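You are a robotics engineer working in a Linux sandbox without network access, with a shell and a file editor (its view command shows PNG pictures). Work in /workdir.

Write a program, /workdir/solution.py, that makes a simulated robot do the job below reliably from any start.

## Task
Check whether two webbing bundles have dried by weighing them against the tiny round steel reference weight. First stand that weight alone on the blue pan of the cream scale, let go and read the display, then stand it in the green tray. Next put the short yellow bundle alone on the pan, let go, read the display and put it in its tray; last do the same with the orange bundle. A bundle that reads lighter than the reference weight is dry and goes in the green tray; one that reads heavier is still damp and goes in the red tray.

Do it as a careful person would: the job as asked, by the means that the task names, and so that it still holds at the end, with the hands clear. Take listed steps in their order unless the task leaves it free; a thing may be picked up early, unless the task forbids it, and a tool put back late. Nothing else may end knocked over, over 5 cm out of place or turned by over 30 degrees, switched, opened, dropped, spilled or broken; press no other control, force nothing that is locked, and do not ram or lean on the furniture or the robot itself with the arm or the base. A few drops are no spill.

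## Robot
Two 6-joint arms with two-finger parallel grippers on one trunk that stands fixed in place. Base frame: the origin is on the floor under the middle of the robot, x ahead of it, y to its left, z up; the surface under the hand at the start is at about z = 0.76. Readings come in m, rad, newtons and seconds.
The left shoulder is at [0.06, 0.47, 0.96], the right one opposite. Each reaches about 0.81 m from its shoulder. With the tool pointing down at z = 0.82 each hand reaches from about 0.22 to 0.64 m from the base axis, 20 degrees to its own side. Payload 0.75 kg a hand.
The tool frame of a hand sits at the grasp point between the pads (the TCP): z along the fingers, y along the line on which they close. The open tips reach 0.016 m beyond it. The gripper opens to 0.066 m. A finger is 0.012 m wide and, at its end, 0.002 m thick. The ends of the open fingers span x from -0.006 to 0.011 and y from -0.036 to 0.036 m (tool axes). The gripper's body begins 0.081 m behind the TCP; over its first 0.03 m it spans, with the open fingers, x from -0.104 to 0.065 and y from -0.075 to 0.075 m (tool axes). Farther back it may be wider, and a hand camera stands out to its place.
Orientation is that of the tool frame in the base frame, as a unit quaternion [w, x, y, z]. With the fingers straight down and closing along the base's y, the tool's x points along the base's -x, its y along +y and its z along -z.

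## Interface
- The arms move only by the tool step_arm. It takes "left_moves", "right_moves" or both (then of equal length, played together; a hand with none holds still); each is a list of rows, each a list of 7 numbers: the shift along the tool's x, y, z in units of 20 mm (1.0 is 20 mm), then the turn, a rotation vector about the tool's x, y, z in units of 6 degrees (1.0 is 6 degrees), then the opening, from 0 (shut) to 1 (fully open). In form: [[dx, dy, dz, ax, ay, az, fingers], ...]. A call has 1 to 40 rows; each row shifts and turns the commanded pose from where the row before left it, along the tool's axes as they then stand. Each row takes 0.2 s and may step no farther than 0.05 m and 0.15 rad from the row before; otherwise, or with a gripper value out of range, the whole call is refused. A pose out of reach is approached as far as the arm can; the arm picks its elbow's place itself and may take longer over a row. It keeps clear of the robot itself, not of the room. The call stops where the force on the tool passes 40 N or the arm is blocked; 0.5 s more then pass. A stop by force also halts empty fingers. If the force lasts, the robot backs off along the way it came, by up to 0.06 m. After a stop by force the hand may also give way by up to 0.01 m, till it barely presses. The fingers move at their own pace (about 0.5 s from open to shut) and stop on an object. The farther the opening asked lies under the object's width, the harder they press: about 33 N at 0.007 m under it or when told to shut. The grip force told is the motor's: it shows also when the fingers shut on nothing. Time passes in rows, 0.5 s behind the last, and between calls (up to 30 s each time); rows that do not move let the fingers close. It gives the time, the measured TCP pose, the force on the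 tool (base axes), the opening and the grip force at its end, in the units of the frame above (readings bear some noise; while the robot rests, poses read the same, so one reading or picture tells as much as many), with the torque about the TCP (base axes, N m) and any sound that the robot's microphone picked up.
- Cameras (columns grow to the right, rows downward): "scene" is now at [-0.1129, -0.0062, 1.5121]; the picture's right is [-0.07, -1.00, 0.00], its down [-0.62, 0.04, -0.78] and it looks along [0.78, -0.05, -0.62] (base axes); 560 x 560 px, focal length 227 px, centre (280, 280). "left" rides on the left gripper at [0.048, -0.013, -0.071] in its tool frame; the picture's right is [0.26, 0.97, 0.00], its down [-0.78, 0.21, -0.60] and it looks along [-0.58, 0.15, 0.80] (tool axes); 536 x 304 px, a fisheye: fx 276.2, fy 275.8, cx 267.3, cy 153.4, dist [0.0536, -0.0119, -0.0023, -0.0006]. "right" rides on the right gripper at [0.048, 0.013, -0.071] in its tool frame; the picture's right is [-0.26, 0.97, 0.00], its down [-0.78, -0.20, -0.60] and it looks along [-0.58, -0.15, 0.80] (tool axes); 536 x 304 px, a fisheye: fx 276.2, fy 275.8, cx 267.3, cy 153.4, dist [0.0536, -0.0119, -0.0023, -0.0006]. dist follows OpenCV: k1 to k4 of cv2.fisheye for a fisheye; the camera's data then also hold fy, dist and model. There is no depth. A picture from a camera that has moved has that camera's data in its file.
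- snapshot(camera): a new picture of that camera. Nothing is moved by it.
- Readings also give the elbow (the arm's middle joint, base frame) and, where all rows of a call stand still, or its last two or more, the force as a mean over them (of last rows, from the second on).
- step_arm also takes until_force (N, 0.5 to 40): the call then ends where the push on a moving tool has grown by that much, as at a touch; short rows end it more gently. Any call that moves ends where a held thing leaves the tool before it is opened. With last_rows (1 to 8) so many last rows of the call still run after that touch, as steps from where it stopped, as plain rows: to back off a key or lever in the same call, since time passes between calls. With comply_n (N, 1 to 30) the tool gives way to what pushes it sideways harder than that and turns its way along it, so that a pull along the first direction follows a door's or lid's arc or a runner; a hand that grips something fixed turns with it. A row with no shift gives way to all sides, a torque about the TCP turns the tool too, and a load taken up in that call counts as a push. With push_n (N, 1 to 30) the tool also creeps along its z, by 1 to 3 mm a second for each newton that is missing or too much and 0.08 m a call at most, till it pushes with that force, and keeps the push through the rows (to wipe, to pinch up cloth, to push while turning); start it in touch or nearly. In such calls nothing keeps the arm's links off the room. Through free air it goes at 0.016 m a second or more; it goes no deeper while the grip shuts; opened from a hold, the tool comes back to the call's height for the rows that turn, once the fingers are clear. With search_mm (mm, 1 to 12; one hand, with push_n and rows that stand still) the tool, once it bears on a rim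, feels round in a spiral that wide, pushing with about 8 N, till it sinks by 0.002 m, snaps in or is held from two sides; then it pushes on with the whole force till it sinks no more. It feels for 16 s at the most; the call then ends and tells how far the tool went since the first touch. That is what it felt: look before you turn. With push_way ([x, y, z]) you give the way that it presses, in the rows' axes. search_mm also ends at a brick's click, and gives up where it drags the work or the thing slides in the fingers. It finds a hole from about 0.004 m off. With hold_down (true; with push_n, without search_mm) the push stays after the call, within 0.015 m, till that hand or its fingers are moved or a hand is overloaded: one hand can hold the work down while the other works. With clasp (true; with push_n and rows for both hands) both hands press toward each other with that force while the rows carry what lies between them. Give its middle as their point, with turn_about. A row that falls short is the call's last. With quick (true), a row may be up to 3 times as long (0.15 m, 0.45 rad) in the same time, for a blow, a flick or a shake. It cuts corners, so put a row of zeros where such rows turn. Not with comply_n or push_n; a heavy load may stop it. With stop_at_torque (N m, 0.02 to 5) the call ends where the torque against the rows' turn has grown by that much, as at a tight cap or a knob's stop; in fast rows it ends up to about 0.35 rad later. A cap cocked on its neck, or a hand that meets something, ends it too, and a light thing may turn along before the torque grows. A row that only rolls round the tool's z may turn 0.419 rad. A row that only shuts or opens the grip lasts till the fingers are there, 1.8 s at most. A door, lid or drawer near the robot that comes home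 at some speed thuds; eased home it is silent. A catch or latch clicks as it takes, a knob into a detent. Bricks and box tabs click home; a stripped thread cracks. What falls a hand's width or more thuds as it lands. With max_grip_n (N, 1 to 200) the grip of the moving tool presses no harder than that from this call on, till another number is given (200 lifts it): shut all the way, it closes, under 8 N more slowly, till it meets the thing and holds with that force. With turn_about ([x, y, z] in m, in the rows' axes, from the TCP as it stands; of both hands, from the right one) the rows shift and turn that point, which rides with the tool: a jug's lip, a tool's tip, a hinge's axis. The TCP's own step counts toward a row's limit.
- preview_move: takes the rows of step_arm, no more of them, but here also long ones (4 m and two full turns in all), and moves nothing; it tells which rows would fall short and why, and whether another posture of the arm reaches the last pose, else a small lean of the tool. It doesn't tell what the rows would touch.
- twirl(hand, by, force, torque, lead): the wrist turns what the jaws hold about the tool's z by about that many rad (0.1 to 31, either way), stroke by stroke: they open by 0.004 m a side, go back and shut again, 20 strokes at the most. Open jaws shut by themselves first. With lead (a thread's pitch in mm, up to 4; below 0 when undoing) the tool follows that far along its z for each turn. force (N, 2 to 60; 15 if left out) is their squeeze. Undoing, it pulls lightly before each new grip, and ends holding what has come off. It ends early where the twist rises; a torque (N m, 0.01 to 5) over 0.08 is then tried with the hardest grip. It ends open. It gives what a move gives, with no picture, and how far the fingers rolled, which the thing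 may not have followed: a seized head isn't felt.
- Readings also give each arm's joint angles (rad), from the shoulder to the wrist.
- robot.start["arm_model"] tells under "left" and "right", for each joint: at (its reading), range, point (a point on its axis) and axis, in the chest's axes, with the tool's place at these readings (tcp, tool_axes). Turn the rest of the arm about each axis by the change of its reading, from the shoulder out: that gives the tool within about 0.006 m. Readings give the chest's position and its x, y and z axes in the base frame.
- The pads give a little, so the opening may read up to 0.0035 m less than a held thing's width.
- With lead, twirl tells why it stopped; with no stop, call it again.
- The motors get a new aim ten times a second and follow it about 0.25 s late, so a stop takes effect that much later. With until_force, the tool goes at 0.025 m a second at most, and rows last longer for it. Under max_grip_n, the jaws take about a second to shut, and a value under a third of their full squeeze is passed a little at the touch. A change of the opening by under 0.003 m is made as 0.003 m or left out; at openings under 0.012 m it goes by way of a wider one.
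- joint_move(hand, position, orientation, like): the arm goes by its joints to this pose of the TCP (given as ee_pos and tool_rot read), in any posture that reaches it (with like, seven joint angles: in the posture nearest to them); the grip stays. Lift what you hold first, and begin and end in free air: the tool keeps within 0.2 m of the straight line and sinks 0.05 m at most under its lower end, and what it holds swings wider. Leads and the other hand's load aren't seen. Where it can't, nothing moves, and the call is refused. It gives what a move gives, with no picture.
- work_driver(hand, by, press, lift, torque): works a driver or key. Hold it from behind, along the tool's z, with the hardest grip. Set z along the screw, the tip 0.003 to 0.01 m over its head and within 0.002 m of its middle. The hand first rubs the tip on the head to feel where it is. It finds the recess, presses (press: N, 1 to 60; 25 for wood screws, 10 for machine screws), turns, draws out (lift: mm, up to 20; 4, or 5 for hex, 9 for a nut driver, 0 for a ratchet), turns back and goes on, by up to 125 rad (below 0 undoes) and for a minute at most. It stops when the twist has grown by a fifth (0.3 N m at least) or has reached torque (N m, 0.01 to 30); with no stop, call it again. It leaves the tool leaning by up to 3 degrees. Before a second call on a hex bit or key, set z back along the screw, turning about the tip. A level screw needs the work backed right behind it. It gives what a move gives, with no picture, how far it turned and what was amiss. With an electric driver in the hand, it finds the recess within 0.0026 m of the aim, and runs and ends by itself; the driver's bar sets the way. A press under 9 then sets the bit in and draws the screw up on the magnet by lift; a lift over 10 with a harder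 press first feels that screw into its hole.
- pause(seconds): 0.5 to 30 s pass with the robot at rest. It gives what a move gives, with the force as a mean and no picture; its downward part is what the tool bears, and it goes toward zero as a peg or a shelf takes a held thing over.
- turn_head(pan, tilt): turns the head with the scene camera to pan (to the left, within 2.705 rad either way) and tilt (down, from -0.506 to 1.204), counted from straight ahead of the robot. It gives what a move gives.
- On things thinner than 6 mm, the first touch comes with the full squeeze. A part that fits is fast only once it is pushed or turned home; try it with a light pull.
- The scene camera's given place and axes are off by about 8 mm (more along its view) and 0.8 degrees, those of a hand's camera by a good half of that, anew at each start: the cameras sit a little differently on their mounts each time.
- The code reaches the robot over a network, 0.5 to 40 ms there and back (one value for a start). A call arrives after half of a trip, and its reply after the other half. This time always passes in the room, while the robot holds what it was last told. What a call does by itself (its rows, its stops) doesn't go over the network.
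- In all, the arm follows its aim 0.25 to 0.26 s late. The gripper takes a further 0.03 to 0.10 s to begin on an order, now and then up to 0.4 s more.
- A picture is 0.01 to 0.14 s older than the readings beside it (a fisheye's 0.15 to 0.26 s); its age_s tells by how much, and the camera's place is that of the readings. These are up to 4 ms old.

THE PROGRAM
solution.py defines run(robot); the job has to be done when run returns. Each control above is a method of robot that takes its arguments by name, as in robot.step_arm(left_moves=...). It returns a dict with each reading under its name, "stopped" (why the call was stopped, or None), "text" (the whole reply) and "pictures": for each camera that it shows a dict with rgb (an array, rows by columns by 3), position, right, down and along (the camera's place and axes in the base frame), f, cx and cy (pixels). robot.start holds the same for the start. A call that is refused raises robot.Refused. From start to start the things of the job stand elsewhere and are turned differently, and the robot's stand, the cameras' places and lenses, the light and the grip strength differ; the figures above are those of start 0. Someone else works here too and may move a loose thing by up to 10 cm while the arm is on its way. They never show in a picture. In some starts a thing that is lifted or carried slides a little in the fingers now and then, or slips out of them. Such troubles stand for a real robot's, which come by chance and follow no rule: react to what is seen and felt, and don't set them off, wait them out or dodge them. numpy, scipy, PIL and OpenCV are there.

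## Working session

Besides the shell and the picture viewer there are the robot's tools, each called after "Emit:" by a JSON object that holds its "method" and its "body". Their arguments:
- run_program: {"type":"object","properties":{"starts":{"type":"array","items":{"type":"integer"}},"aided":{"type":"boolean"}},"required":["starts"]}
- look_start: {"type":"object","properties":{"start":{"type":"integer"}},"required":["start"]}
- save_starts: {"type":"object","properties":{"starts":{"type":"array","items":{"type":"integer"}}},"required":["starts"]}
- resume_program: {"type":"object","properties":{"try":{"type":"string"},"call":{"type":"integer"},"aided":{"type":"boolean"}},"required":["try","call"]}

Start 0 reads:
time: 0.0
left_ee_pos: [0.2766, 0.0881, 1.0753]
left_tool_rot: [-0.003, 0.001, 1.0, 0.005]
left_contact_force: [-0.7, 0.2, 0.4]
left_moment: [0.02, 0.04, -0.01]
left_opening: 0.0661
left_gripper_force: 0.0
left_joint angles: [1.056, 0.298, 0.0, 1.121, 0.0, 1.737, 1.052]
left_elbow: [0.131, 0.3441, 1.229]
right_ee_pos: [0.3024, -0.1849, 1.1231]
right_tool_rot: [-0.004, -0.001, 1.0, -0.003]
right_contact_force: [0.2, 0.2, 1.0]
right_moment: [0.03, -0.01, -0.02]
right_opening: 0.0661
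right_gripper_force: 0.1
right_joint angles: [0.866, 0.084, 0.0, 1.257, 0.002, 1.813, 0.864]
right_elbow: [0.1151, -0.4061, 1.254]
chest position: [0.0, 0.0001, 0.96]
chest axes: [[1.0, 0.0004, 0.0], [-0.0004, 1.0, 0.0], [0.0, 0.0, 1.0]]
head pan, tilt: [-0.066, 0.67]
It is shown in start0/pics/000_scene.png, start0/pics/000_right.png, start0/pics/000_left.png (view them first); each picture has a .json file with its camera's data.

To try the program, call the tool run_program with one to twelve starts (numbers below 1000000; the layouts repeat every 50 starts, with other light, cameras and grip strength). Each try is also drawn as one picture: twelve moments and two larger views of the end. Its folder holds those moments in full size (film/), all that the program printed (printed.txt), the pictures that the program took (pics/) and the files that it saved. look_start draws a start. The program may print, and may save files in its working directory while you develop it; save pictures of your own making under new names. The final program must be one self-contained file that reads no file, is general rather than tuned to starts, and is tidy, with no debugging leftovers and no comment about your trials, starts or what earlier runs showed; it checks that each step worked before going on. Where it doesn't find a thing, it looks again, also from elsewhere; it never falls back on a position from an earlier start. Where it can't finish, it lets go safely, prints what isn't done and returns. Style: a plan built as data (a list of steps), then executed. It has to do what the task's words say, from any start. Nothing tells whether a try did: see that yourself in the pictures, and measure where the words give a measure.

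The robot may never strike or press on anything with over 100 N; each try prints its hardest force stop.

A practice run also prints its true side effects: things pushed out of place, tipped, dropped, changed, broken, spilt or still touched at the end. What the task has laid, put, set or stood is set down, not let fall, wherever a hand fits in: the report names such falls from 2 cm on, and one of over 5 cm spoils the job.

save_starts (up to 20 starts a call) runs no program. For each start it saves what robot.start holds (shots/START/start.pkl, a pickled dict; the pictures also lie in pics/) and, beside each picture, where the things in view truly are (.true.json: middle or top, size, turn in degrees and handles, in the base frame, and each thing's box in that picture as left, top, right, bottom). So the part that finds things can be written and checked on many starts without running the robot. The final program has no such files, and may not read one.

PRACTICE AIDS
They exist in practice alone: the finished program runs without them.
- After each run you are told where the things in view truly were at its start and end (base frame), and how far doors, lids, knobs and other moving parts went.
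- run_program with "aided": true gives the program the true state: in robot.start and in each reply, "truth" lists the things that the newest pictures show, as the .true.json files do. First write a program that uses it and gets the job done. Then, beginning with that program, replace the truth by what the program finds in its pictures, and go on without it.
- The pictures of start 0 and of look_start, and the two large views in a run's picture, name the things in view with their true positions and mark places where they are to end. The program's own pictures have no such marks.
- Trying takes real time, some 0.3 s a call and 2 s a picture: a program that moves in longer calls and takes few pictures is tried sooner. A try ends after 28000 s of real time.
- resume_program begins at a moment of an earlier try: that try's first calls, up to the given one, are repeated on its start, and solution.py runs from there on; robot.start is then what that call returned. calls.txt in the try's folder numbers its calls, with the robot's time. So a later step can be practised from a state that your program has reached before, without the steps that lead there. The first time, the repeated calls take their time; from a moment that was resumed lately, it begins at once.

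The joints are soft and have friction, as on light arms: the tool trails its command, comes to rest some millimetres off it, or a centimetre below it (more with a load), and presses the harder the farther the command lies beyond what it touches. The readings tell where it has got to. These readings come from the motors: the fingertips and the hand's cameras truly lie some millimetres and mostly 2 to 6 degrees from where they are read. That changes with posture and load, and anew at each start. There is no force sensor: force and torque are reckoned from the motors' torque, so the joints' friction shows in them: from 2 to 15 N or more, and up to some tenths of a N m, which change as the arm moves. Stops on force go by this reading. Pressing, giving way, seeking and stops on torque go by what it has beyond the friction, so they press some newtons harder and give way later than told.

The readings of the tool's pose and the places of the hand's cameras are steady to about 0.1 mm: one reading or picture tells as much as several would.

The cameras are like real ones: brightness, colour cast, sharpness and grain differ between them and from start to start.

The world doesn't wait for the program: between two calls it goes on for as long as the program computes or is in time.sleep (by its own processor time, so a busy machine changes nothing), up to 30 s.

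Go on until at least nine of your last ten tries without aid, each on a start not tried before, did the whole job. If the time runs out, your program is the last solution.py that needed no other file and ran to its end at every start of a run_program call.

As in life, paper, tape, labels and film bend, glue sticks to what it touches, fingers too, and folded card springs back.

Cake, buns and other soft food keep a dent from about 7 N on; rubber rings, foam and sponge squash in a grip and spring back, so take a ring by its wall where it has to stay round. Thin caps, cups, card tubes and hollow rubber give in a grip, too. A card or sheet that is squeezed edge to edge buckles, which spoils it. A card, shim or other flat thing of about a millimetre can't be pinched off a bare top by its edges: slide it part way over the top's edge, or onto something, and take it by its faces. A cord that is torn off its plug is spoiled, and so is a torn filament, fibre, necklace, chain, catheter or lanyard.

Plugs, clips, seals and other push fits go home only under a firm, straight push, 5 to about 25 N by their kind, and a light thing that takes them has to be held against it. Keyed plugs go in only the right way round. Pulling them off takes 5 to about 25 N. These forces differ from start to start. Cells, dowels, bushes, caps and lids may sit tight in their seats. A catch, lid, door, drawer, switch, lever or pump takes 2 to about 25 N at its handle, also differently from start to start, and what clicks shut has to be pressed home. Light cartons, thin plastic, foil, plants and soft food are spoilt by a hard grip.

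```bash
cd /workdir; ls -laR . | head -50; cat start0/pics/*.json; nproc; python3 -V; python3 -c "import cv2, scipy, numpy; print(cv2.__version__, scipy.__version__, numpy.__version__)"; pip list 2>/dev/null
```

```text
.:
total 16
drwxr-xr-x  4 agent agent 4096 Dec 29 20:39 .
drwxr-xr-x 22 root  root  4096 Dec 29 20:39 ..
drwxr-xr-x  2 agent agent 4096 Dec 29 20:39 pics
drwxr-xr-x  3 agent agent 4096 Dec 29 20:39 start0

./pics:
total 8
drwxr-xr-x 2 agent agent 4096 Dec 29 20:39 .
drwxr-xr-x 4 agent agent 4096 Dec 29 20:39 ..

./start0:
total 12
drwxr-xr-x 3 agent agent 4096 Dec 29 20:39 .
drwxr-xr-x 4 agent agent 4096 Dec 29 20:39 ..
drwxr-xr-x 2 agent agent 4096 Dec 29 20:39 pics

./start0/pics:
total 1020
drwxr-xr-x 2 agent agent   4096 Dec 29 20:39 .
drwxr-xr-x 3 agent agent   4096 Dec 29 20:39 ..
-rw-r--r-- 1 agent agent    274 Jan  1  1970 000_left.json
-rw-r--r-- 1 agent agent 263887 Jan  1  1970 000_left.png
-rw-r--r-- 1 agent agent    278 Jan  1  1970 000_right.json
-rw-r--r-- 1 agent agent 262804 Jan  1  1970 000_right.png
-rw-r--r-- 1 agent agent    201 Jan  1  1970 000_scene.json
-rw-r--r-- 1 agent agent 490219 Jan  1  1970 000_scene.png
{"position": [0.2289, 0.075, 1.1451], "right": [-0.2544, 0.967, 0.0105], "down": [0.7787, 0.1984, 0.5951], "along": [0.5734, 0.1596, -0.8035], "f": 276.2, "cx": 267.3, "cy": 153.4, "fy": 275.8, "dist": [0.0536, -0.0119, -0.0023, -0.0006], "model": "fisheye", "age_s": 0.174}{"position": [0.2548, -0.1719, 1.1946], "right": [0.2542, 0.9671, -0.0113], "down": [0.7806, -0.1983, 0.5928], "along": [0.571, -0.1595, -0.8053], "f": 276.2, "cx": 267.3, "cy": 153.4, "fy": 275.8, "dist": [0.0536, -0.0119, -0.0023, -0.0006], "model": "fisheye", "age_s": 0.217}{"position": [-0.1129, -0.0062, 1.5121], "right": [-0.0655, -0.9979, 0.0], "down":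 [-0.6202, 0.0407, -0.7834], "along": [0.7817, -0.0513, -0.6216], "f": 227.1, "cx": 280.0, "cy": 280.0, "age_s": 0.049}2
Python 3.13.15
4.12.0 1.16.1 2.3.5
```

View /workdir/start0/pics/000_scene.png

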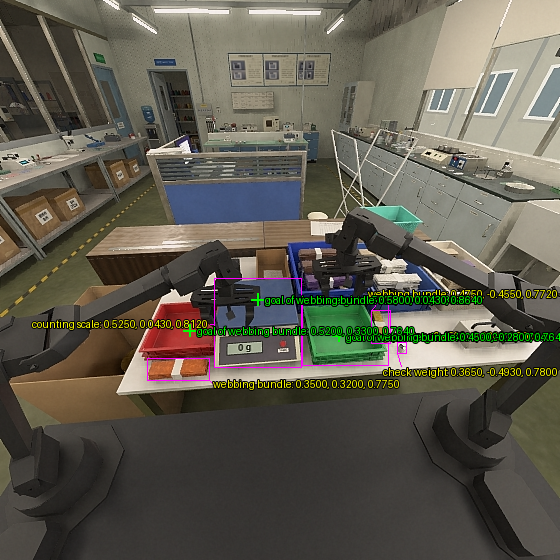

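View /workdir/start0/pics/000_right.png

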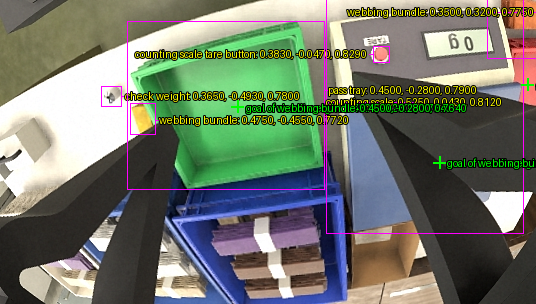

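View /workdir/start0/pics/000_left.png

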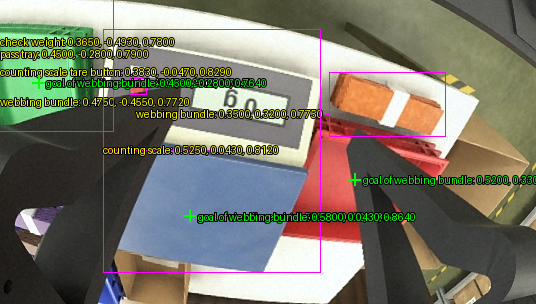

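Emit:
{"method": "save_starts", "body": {"starts": [0,1,2,3,4,5,6,7,8,9,10,11,12,13,14,15,16,17,18,19]}}

```text
shots/0: start.pkl, pics/000_scene.true.json, pics/000_right.true.json, pics/000_left.true.json
shots/1: start.pkl, pics/000_scene.true.json, pics/000_right.true.json, pics/000_left.true.json
shots/2: start.pkl, pics/000_scene.true.json, pics/000_right.true.json, pics/000_left.true.json
shots/3: start.pkl, pics/000_scene.true.json, pics/000_right.true.json, pics/000_left.true.json
shots/4: start.pkl, pics/000_scene.true.json, pics/000_right.true.json, pics/000_left.true.json
shots/5: start.pkl, pics/000_scene.true.json, pics/000_right.true.json, pics/000_left.true.json
shots/6: start.pkl, pics/000_scene.true.json, pics/000_right.true.json, pics/000_left.true.json
shots/7: start.pkl, pics/000_scene.true.json, pics/000_right.true.json, pics/000_left.true.json
shots/8: start.pkl, pics/000_scene.true.json, pics/000_right.true.json, pics/000_left.true.json
shots/9: start.pkl, pics/000_scene.true.json, pics/000_right.true.json, pics/000_left.true.json
shots/10: start.pkl, pics/000_scene.true.json, pics/000_right.true.json, pics/000_left.true.json
shots/11: start.pkl, pics/000_scene.true.json, pics/000_right.true.json, pics/000_left.true.json
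shots/12: start.pkl, pics/000_scene.true.json, pics/000_right.true.json, pics/000_left.true.json
shots/13: start.pkl, pics/000_scene.true.json, pics/000_right.true.json, pics/000_left.true.json
shots/14: start.pkl, pics/000_scene.true.json, pics/000_right.true.json, pics/000_left.true.json
shots/15: start.pkl, pics/000_scene.true.json, pics/000_right.true.json, pics/000_left.true.json
shots/16: start.pkl, pics/000_scene.true.json, pics/000_right.true.json, pics/000_left.true.json
shots/17: start.pkl, pics/000_scene.true.json, pics/000_right.true.json, pics/000_left.true.json
shots/18: start.pkl, pics/000_scene.true.json, pics/000_right.true.json, pics/000_left.true.json
shots/19: start.pkl, pics/000_scene.true.json, pics/000_right.true.json, pics/000_left.true.json
```

Emit:
{"method": "look_start", "body": {"start": 1}}

```text
time: 0.0
left_ee_pos: [0.2883, 0.0365, 1.0839]
left_tool_rot: [-0.003, 0.0, 1.0, 0.006]
left_contact_force: [0.2, -0.2, -0.1]
left_moment: [0.05, -0.03, -0.03]
left_opening: 0.066
left_gripper_force: 0.0
left_joint angles: [1.086, 0.562, 0.0, 0.663, 0.0, 1.929, 1.086]
left_elbow: [0.158, 0.2841, 1.1819]
right_ee_pos: [0.3493, -0.2301, 1.0656]
right_tool_rot: [-0.003, 0.0, 1.0, -0.004]
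right_contact_force: [-0.6, -0.1, 0.4]
right_moment: [-0.03, 0.01, 0.0]
right_opening: 0.066
right_gripper_force: 0.1
right_joint angles: [0.691, 0.061, 0.0, 1.477, 0.0, 1.614, 0.691]
right_elbow: [0.12, -0.42, 1.256]
chest position: [-0.0, -0.0001, 0.9601]
chest axes: [[1.0, 0.0, 0.0], [0.0, 1.0, 0.0], [0.0, 0.0, 1.0]]
head pan, tilt: [-0.047, 0.902]
pictures: runs/002_start1/pics/000_scene.png, runs/002_start1/pics/000_right.png, runs/002_start1/pics/000_left.png
```

Emit:
{"method": "save_starts", "body": {"starts": [20,21,22,23,24,25,26,27,28,29,30,31,32,33,34,35,36,37,38,39]}}

```text
shots/20: start.pkl, pics/000_scene.true.json, pics/000_right.true.json, pics/000_left.true.json
shots/21: start.pkl, pics/000_scene.true.json, pics/000_right.true.json, pics/000_left.true.json
shots/22: start.pkl, pics/000_scene.true.json, pics/000_right.true.json, pics/000_left.true.json
shots/23: start.pkl, pics/000_scene.true.json, pics/000_right.true.json, pics/000_left.true.json
shots/24: start.pkl, pics/000_scene.true.json, pics/000_right.true.json, pics/000_left.true.json
shots/25: start.pkl, pics/000_scene.true.json, pics/000_right.true.json, pics/000_left.true.json
shots/26: start.pkl, pics/000_scene.true.json, pics/000_right.true.json, pics/000_left.true.json
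shots/27: start.pkl, pics/000_scene.true.json, pics/000_right.true.json, pics/000_left.true.json
shots/28: start.pkl, pics/000_scene.true.json, pics/000_right.true.json, pics/000_left.true.json
shots/29: start.pkl, pics/000_scene.true.json, pics/000_right.true.json, pics/000_left.true.json
shots/30: start.pkl, pics/000_scene.true.json, pics/000_right.true.json, pics/000_left.true.json
shots/31: start.pkl, pics/000_scene.true.json, pics/000_right.true.json, pics/000_left.true.json
shots/32: start.pkl, pics/000_scene.true.json, pics/000_right.true.json, pics/000_left.true.json
shots/33: start.pkl, pics/000_scene.true.json, pics/000_right.true.json, pics/000_left.true.json
shots/34: start.pkl, pics/000_scene.true.json, pics/000_right.true.json, pics/000_left.true.json
shots/35: start.pkl, pics/000_scene.true.json, pics/000_right.true.json, pics/000_left.true.json
shots/36: start.pkl, pics/000_scene.true.json, pics/000_right.true.json, pics/000_left.true.json
shots/37: start.pkl, pics/000_scene.true.json, pics/000_right.true.json, pics/000_left.true.json
shots/38: start.pkl, pics/000_scene.true.json, pics/000_right.true.json, pics/000_left.true.json
shots/39: start.pkl, pics/000_scene.true.json, pics/000_right.true.json, pics/000_left.true.json
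```

```bash
cd /workdir; ls shots/0 shots/0/pics; cat shots/0/pics/*.true.json; python3 -c "
import pickle
d=pickle.load(open('shots/0/start.pkl','rb'))
for k,v in d.items():
    if k=='pictures':
        for c,p in v.items(): print(c,{a:(b if a!='rgb' else b.shape) for a,b in p.items()})
    else: print(k,':',v)
"
```

```text
shots/0:
pics
start.pkl

shots/0/pics:
000_left.json
000_left.png
000_left.true.json
000_right.json
000_right.png
000_right.true.json
000_scene.json
000_scene.png
000_scene.true.json
{"time_s": 0.0, "things": [{"name": "check weight", "centre": [0.365, -0.493, 0.78], "size": [0.024, 0.024, 0.04], "yaw": 110.0, "tilt": 0, "foot_top_z": [0.76, 0.8], "box": [-49, 32, -35, 52]}, {"name": "counting scale pan", "top": [0.58, 0.043, 0.864], "size": [0.26, 0.22], "yaw": -90.0}, {"name": "green pass tray", "top": [0.45, -0.28, 0.764], "size": [0.204, 0.184], "yaw": 90.0}, {"name": "webbing bundle", "centre": [0.475, -0.455, 0.772], "size": [0.154, 0.04, 0.025], "yaw": 170.0, "tilt": 0, "foot_top_z": [0.76, 0.785], "box": [-42, 61, -17, 119]}, {"name": "webbing bundle", "centre": [0.35, 0.32, 0.775], "size": [0.19, 0.06, 0.03], "yaw": 90.0, "tilt": 0, "foot_top_z": [0.76, 0.79], "box": [329, 72, 445, 136]}, {"name": "red reject tray", "top": [0.52, 0.33, 0.764], "size": [0.204, 0.184], "yaw": 90.0}, {"name": "counting scale tare button", "centre": [0.383, -0.047, 0.829], "handles": [[0.382, -0.047, 0.831]], "moves": "slides", "axis": [0.48, 0.0, -0.87], "now": -0.0, "shut_open": [0.0, 0.004], "box": [129, 78, 146, 94]}, {"name": "counting scale", "centre": [0.525, 0.043, 0.812], "size": [0.31, 0.38, 0.104], "yaw": -90.0, "tilt": 0, "foot_top_z": [0.76, 0.864], "box": [103, 29, 320, 272]}, {"name": "pass tray", "centre": [0.45, -0.28, 0.79], "size": [0.244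, 0.224, 0.06], "yaw": 90.0, "tilt": 0, "foot_top_z": [0.76, 0.82], "box": [-55, -23, 113, 131]}]}{"time_s": 0.0, "things": [{"name": "check weight", "centre": [0.365, -0.493, 0.78], "size": [0.024, 0.024, 0.04], "yaw": 110.0, "tilt": 0, "foot_top_z": [0.76, 0.8], "box": [101, 86, 121, 106]}, {"name": "counting scale pan", "top": [0.58, 0.043, 0.864], "size": [0.26, 0.22], "yaw": -90.0}, {"name": "green pass tray", "top": [0.45, -0.28, 0.764], "size": [0.204, 0.184], "yaw": 90.0}, {"name": "webbing bundle", "centre": [0.475, -0.455, 0.772], "size": [0.154, 0.04, 0.025], "yaw": 170.0, "tilt": 0, "foot_top_z": [0.76, 0.785], "box": [130, 103, 155, 134]}, {"name": "webbing bundle", "centre": [0.35, 0.32, 0.775], "size": [0.19, 0.06, 0.03], "yaw": 90.0, "tilt": 0, "foot_top_z": [0.76, 0.79], "box": [487, -35, 584, 58]}, {"name": "red reject tray", "top": [0.52, 0.33, 0.764], "size": [0.204, 0.184], "yaw": 90.0}, {"name": "counting scale tare button", "centre": [0.383, -0.047, 0.829], "handles": [[0.382, -0.047, 0.831]], "moves": "slides", "axis": [0.48, 0.0, -0.87], "now": -0.0, "shut_open": [0.0, 0.004], "box": [373, 46, 389, 62]}, {"name": "counting scale", "centre": [0.525, 0.043, 0.812], "size": [0.31, 0.38, 0.104], "yaw": -90.0, "tilt": 0, "foot_top_z": [0.76, 0.864], "box": [326, -26, 523, 233]}, {"name": "pass tray", "centre": [0.45, -0.28, 0.79], "size": [0.244, 0.224, 0.06], "yaw": 90.0, "tilt": 0, "foot_top_z": [0.76, 0.82], "box": [127, 21, 324, 189]}]}{"time_s": 0.0, "things": [{"name": "check weight", "centre": [0.365, -0.493, 0.78], "size": [0.024, 0.024, 0.04], "yaw": 110.0, "tilt": 0, "foot_top_z": [0.76, 0.8], "box": [397, 342, 406, 353]}, {"name": "counting scale pan", "top": [0.58, 0.043, 0.864], "size": [0.26, 0.22], "yaw": -90.0}, {"name": "green pass tray",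 "top": [0.45, -0.28, 0.764], "size": [0.204, 0.184], "yaw": 90.0}, {"name": "webbing bundle", "centre": [0.475, -0.455, 0.772], "size": [0.154, 0.04, 0.025], "yaw": 170.0, "tilt": 0, "foot_top_z": [0.76, 0.785], "box": [371, 310, 390, 343]}, {"name": "webbing bundle", "centre": [0.35, 0.32, 0.775], "size": [0.19, 0.06, 0.03], "yaw": 90.0, "tilt": 0, "foot_top_z": [0.76, 0.79], "box": [147, 358, 209, 380]}, {"name": "red reject tray", "top": [0.52, 0.33, 0.764], "size": [0.204, 0.184], "yaw": 90.0}, {"name": "counting scale tare button", "centre": [0.383, -0.047, 0.829], "handles": [[0.382, -0.047, 0.831]], "moves": "slides", "axis": [0.48, 0.0, -0.87], "now": -0.0, "shut_open": [0.0, 0.004]}, {"name": "counting scale", "centre": [0.525, 0.043, 0.812], "size": [0.31, 0.38, 0.104], "yaw": -90.0, "tilt": 0, "foot_top_z": [0.76, 0.864], "box": [214, 278, 301, 367]}, {"name": "pass tray", "centre": [0.45, -0.28, 0.79], "size": [0.244, 0.224, 0.06], "yaw": 90.0, "tilt": 0, "foot_top_z": [0.76, 0.82], "box": [302, 303, 388, 365]}]}stopped : None
text : time: 0.0
left_ee_pos: [0.2766, 0.0881, 1.0753]
left_tool_rot: [-0.003, 0.001, 1.0, 0.005]
left_contact_force: [-0.7, 0.2, 0.4]
left_moment: [0.02, 0.04, -0.01]
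left_opening: 0.0661
left_gripper_force: 0.0
left_joint angles: [1.056, 0.298, 0.0, 1.121, 0.0, 1.737, 1.052]
left_elbow: [0.131, 0.3441, 1.229]
right_ee_pos: [0.3024, -0.1849, 1.1231]
right_tool_rot: [-0.004, -0.001, 1.0, -0.003]
right_contact_force: [0.2, 0.2, 1.0]
right_moment: [0.03, -0.01, -0.02]
right_opening: 0.0661
right_gripper_force: 0.1
right_joint angles: [0.866, 0.084, 0.0, 1.257, 0.002, 1.813, 0.864]
right_elbow: [0.1151, -0.4061, 1.254]
chest position: [0.0, 0.0001, 0.96]
chest axes: [[1.0, 0.0004, 0.0], [-0.0004, 1.0, 0.0], [0.0, 0.0, 1.0]]
head pan, tilt: [-0.066, 0.67]
time : 0.0
left_ee_pos : [0.2766, 0.0881, 1.0753]
left_tool_rot : [-0.003, 0.001, 1.0, 0.005]
left_contact_force : [-0.7, 0.2, 0.4]
left_moment : [0.02, 0.04, -0.01]
left_opening : 0.0661
left_gripper_force : 0.0
left_joint angles : [1.056, 0.298, 0.0, 1.121, 0.0, 1.737, 1.052]
left_elbow : [0.131, 0.3441, 1.229]
right_ee_pos : [0.3024, -0.1849, 1.1231]
right_tool_rot : [-0.004, -0.001, 1.0, -0.003]
right_contact_force : [0.2, 0.2, 1.0]
right_moment : [0.03, -0.01, -0.02]
right_opening : 0.0661
right_gripper_force : 0.1
right_joint angles : [0.866, 0.084, 0.0, 1.257, 0.002, 1.813, 0.864]
right_elbow : [0.1151, -0.4061, 1.254]
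chest position : [0.0, 0.0001, 0.96]
chest axes : [[1.0, 0.0004, 0.0], [-0.0004, 1.0, 0.0], [0.0, 0.0, 1.0]]
head pan, tilt : [-0.066, 0.67]
scene {'position': array([-0.1129, -0.0062,  1.5121]), 'right': array([-0.0655, -0.9979,  0.    ]), 'down': array([-0.6202,  0.0407, -0.7834]), 'along': array([ 0.7817, -0.0513, -0.6216]), 'f': 227.1, 'cx': 280.0, 'cy': 280.0, 'age_s': 0.049, 'rgb': (560, 560, 3)}
right {'position': array([ 0.2548, -0.1719,  1.1946]), 'right': array([ 0.2542,  0.9671, -0.0113]), 'down': array([ 0.7806, -0.1983,  0.5928]), 'along': array([ 0.571 , -0.1595, -0.8053]), 'f': 276.2, 'cx': 267.3, 'cy': 153.4, 'fy': 275.8, 'dist': array([ 0.0536, -0.0119, -0.0023, -0.0006]), 'model': 'fisheye', 'age_s': 0.217, 'rgb': (304, 536, 3)}
left {'position': array([0.2289, 0.075 , 1.1451]), 'right': array([-0.2544,  0.967 ,  0.0105]), 'down': array([0.7787, 0.1984, 0.5951]), 'along': array([ 0.5734,  0.1596, -0.8035]), 'f': 276.2, 'cx': 267.3, 'cy': 153.4, 'fy': 275.8, 'dist': array([ 0.0536, -0.0119, -0.0023, -0.0006]), 'model': 'fisheye', 'age_s': 0.174, 'rgb': (304, 536, 3)}
arm_model : {'left': {'at': [1.05558, 0.29828, 0.0, 1.11998, -0.00035, 1.73573, 1.05313], 'range': [[-3.05433, 3.05433], [-1.81514, 1.22173], [0.0, 0.0], [0.03491, 3.10669], [-3.05433, 3.05433], [-1.8326, 2.19911], [-3.05433, 3.05433]], 'point': [[0.06, 0.47, -0.048], [0.06, 0.47, 0.0], [0.06, 0.47, 0.0], [0.1315, 0.3438, 0.2693], [0.2289, 0.1718, 0.2997], [0.2776, 0.0857, 0.3149], [0.277, 0.0869, 0.2101]], 'axis': [[0.0, 0.0, -1.0], [0.8702, 0.4928, 0.0], [0.0, 0.0, 0.0], [0.8702, 0.4928, 0.0], [-0.4871, 0.86, -0.152], [0.8701, 0.4928, 0.0004], [0.0058, -0.0109, 0.9999]], 'slides': [False, False, False, False, False, False, False], 'tcp': [0.2765, 0.0879, 0.1151], 'tool_axes': [[-1.0, 0.0015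, 0.005], [0.0015, 0.9999, 0.0109], [-0.005, 0.0109, -0.9999]]}, 'right': {'at': [0.86568, 0.08343, 0.0, 1.25611, 0.0014, 1.81357, 0.86324], 'range': [[-3.05433, 3.05433], [-1.81514, 1.22173], [0.0, 0.0], [0.03491, 3.10669], [-3.05433, 3.05433], [-1.8326, 2.19911], [-3.05433, 3.05433]], 'point': [[0.06, -0.47, -0.0481], [0.06, -0.47, 0.0], [0.06, -0.47, 0.0], [0.1147, -0.4058, 0.294], [0.2409, -0.2575, 0.3398], [0.304, -0.1834, 0.3628], [0.3031, -0.1842, 0.258]], 'axis': [[0.0, 0.0, 1.0], [-0.7615, 0.6482, 0.0], [0.0, 0.0, 0.0], [-0.7615, 0.6482, 0.0], [0.6309, 0.7412, 0.2292], [-0.7617, 0.6479, 0.0014], [-0.0085, -0.0079, -0.9999]], 'slides': [False, False, False, False, False, False, False], 'tcp': [0.3023, -0.185, 0.163], 'tool_axes': [[-1.0, -0.0018, 0.0078], [-0.0019, 1.0, -0.0078], [-0.0077, -0.0079, -0.9999]]}}
```

View /workdir/runs/002_start1/pics/000_scene.png

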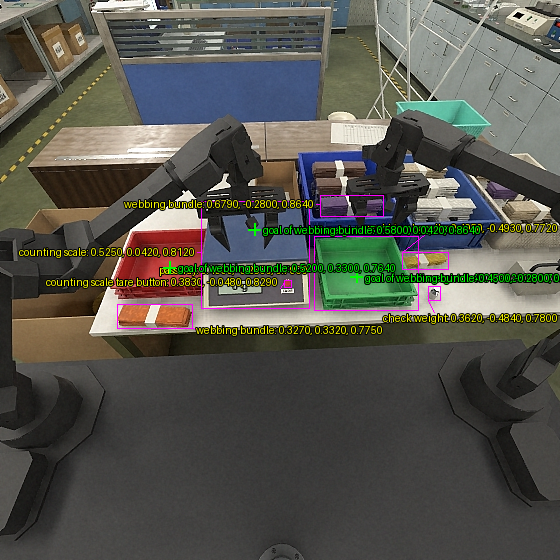

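Emit:
{"method": "save_starts", "body": {"starts": [40,41,42,43,44,45,46,47,48,49]}}

```text
shots/40: start.pkl, pics/000_scene.true.json, pics/000_right.true.json, pics/000_left.true.json
shots/41: start.pkl, pics/000_scene.true.json, pics/000_right.true.json, pics/000_left.true.json
shots/42: start.pkl, pics/000_scene.true.json, pics/000_right.true.json, pics/000_left.true.json
shots/43: start.pkl, pics/000_scene.true.json, pics/000_right.true.json, pics/000_left.true.json
shots/44: start.pkl, pics/000_scene.true.json, pics/000_right.true.json, pics/000_left.true.json
shots/45: start.pkl, pics/000_scene.true.json, pics/000_right.true.json, pics/000_left.true.json
shots/46: start.pkl, pics/000_scene.true.json, pics/000_right.true.json, pics/000_left.true.json
shots/47: start.pkl, pics/000_scene.true.json, pics/000_right.true.json, pics/000_left.true.json
shots/48: start.pkl, pics/000_scene.true.json, pics/000_right.true.json, pics/000_left.true.json
shots/49: start.pkl, pics/000_scene.true.json, pics/000_right.true.json, pics/000_left.true.json
```

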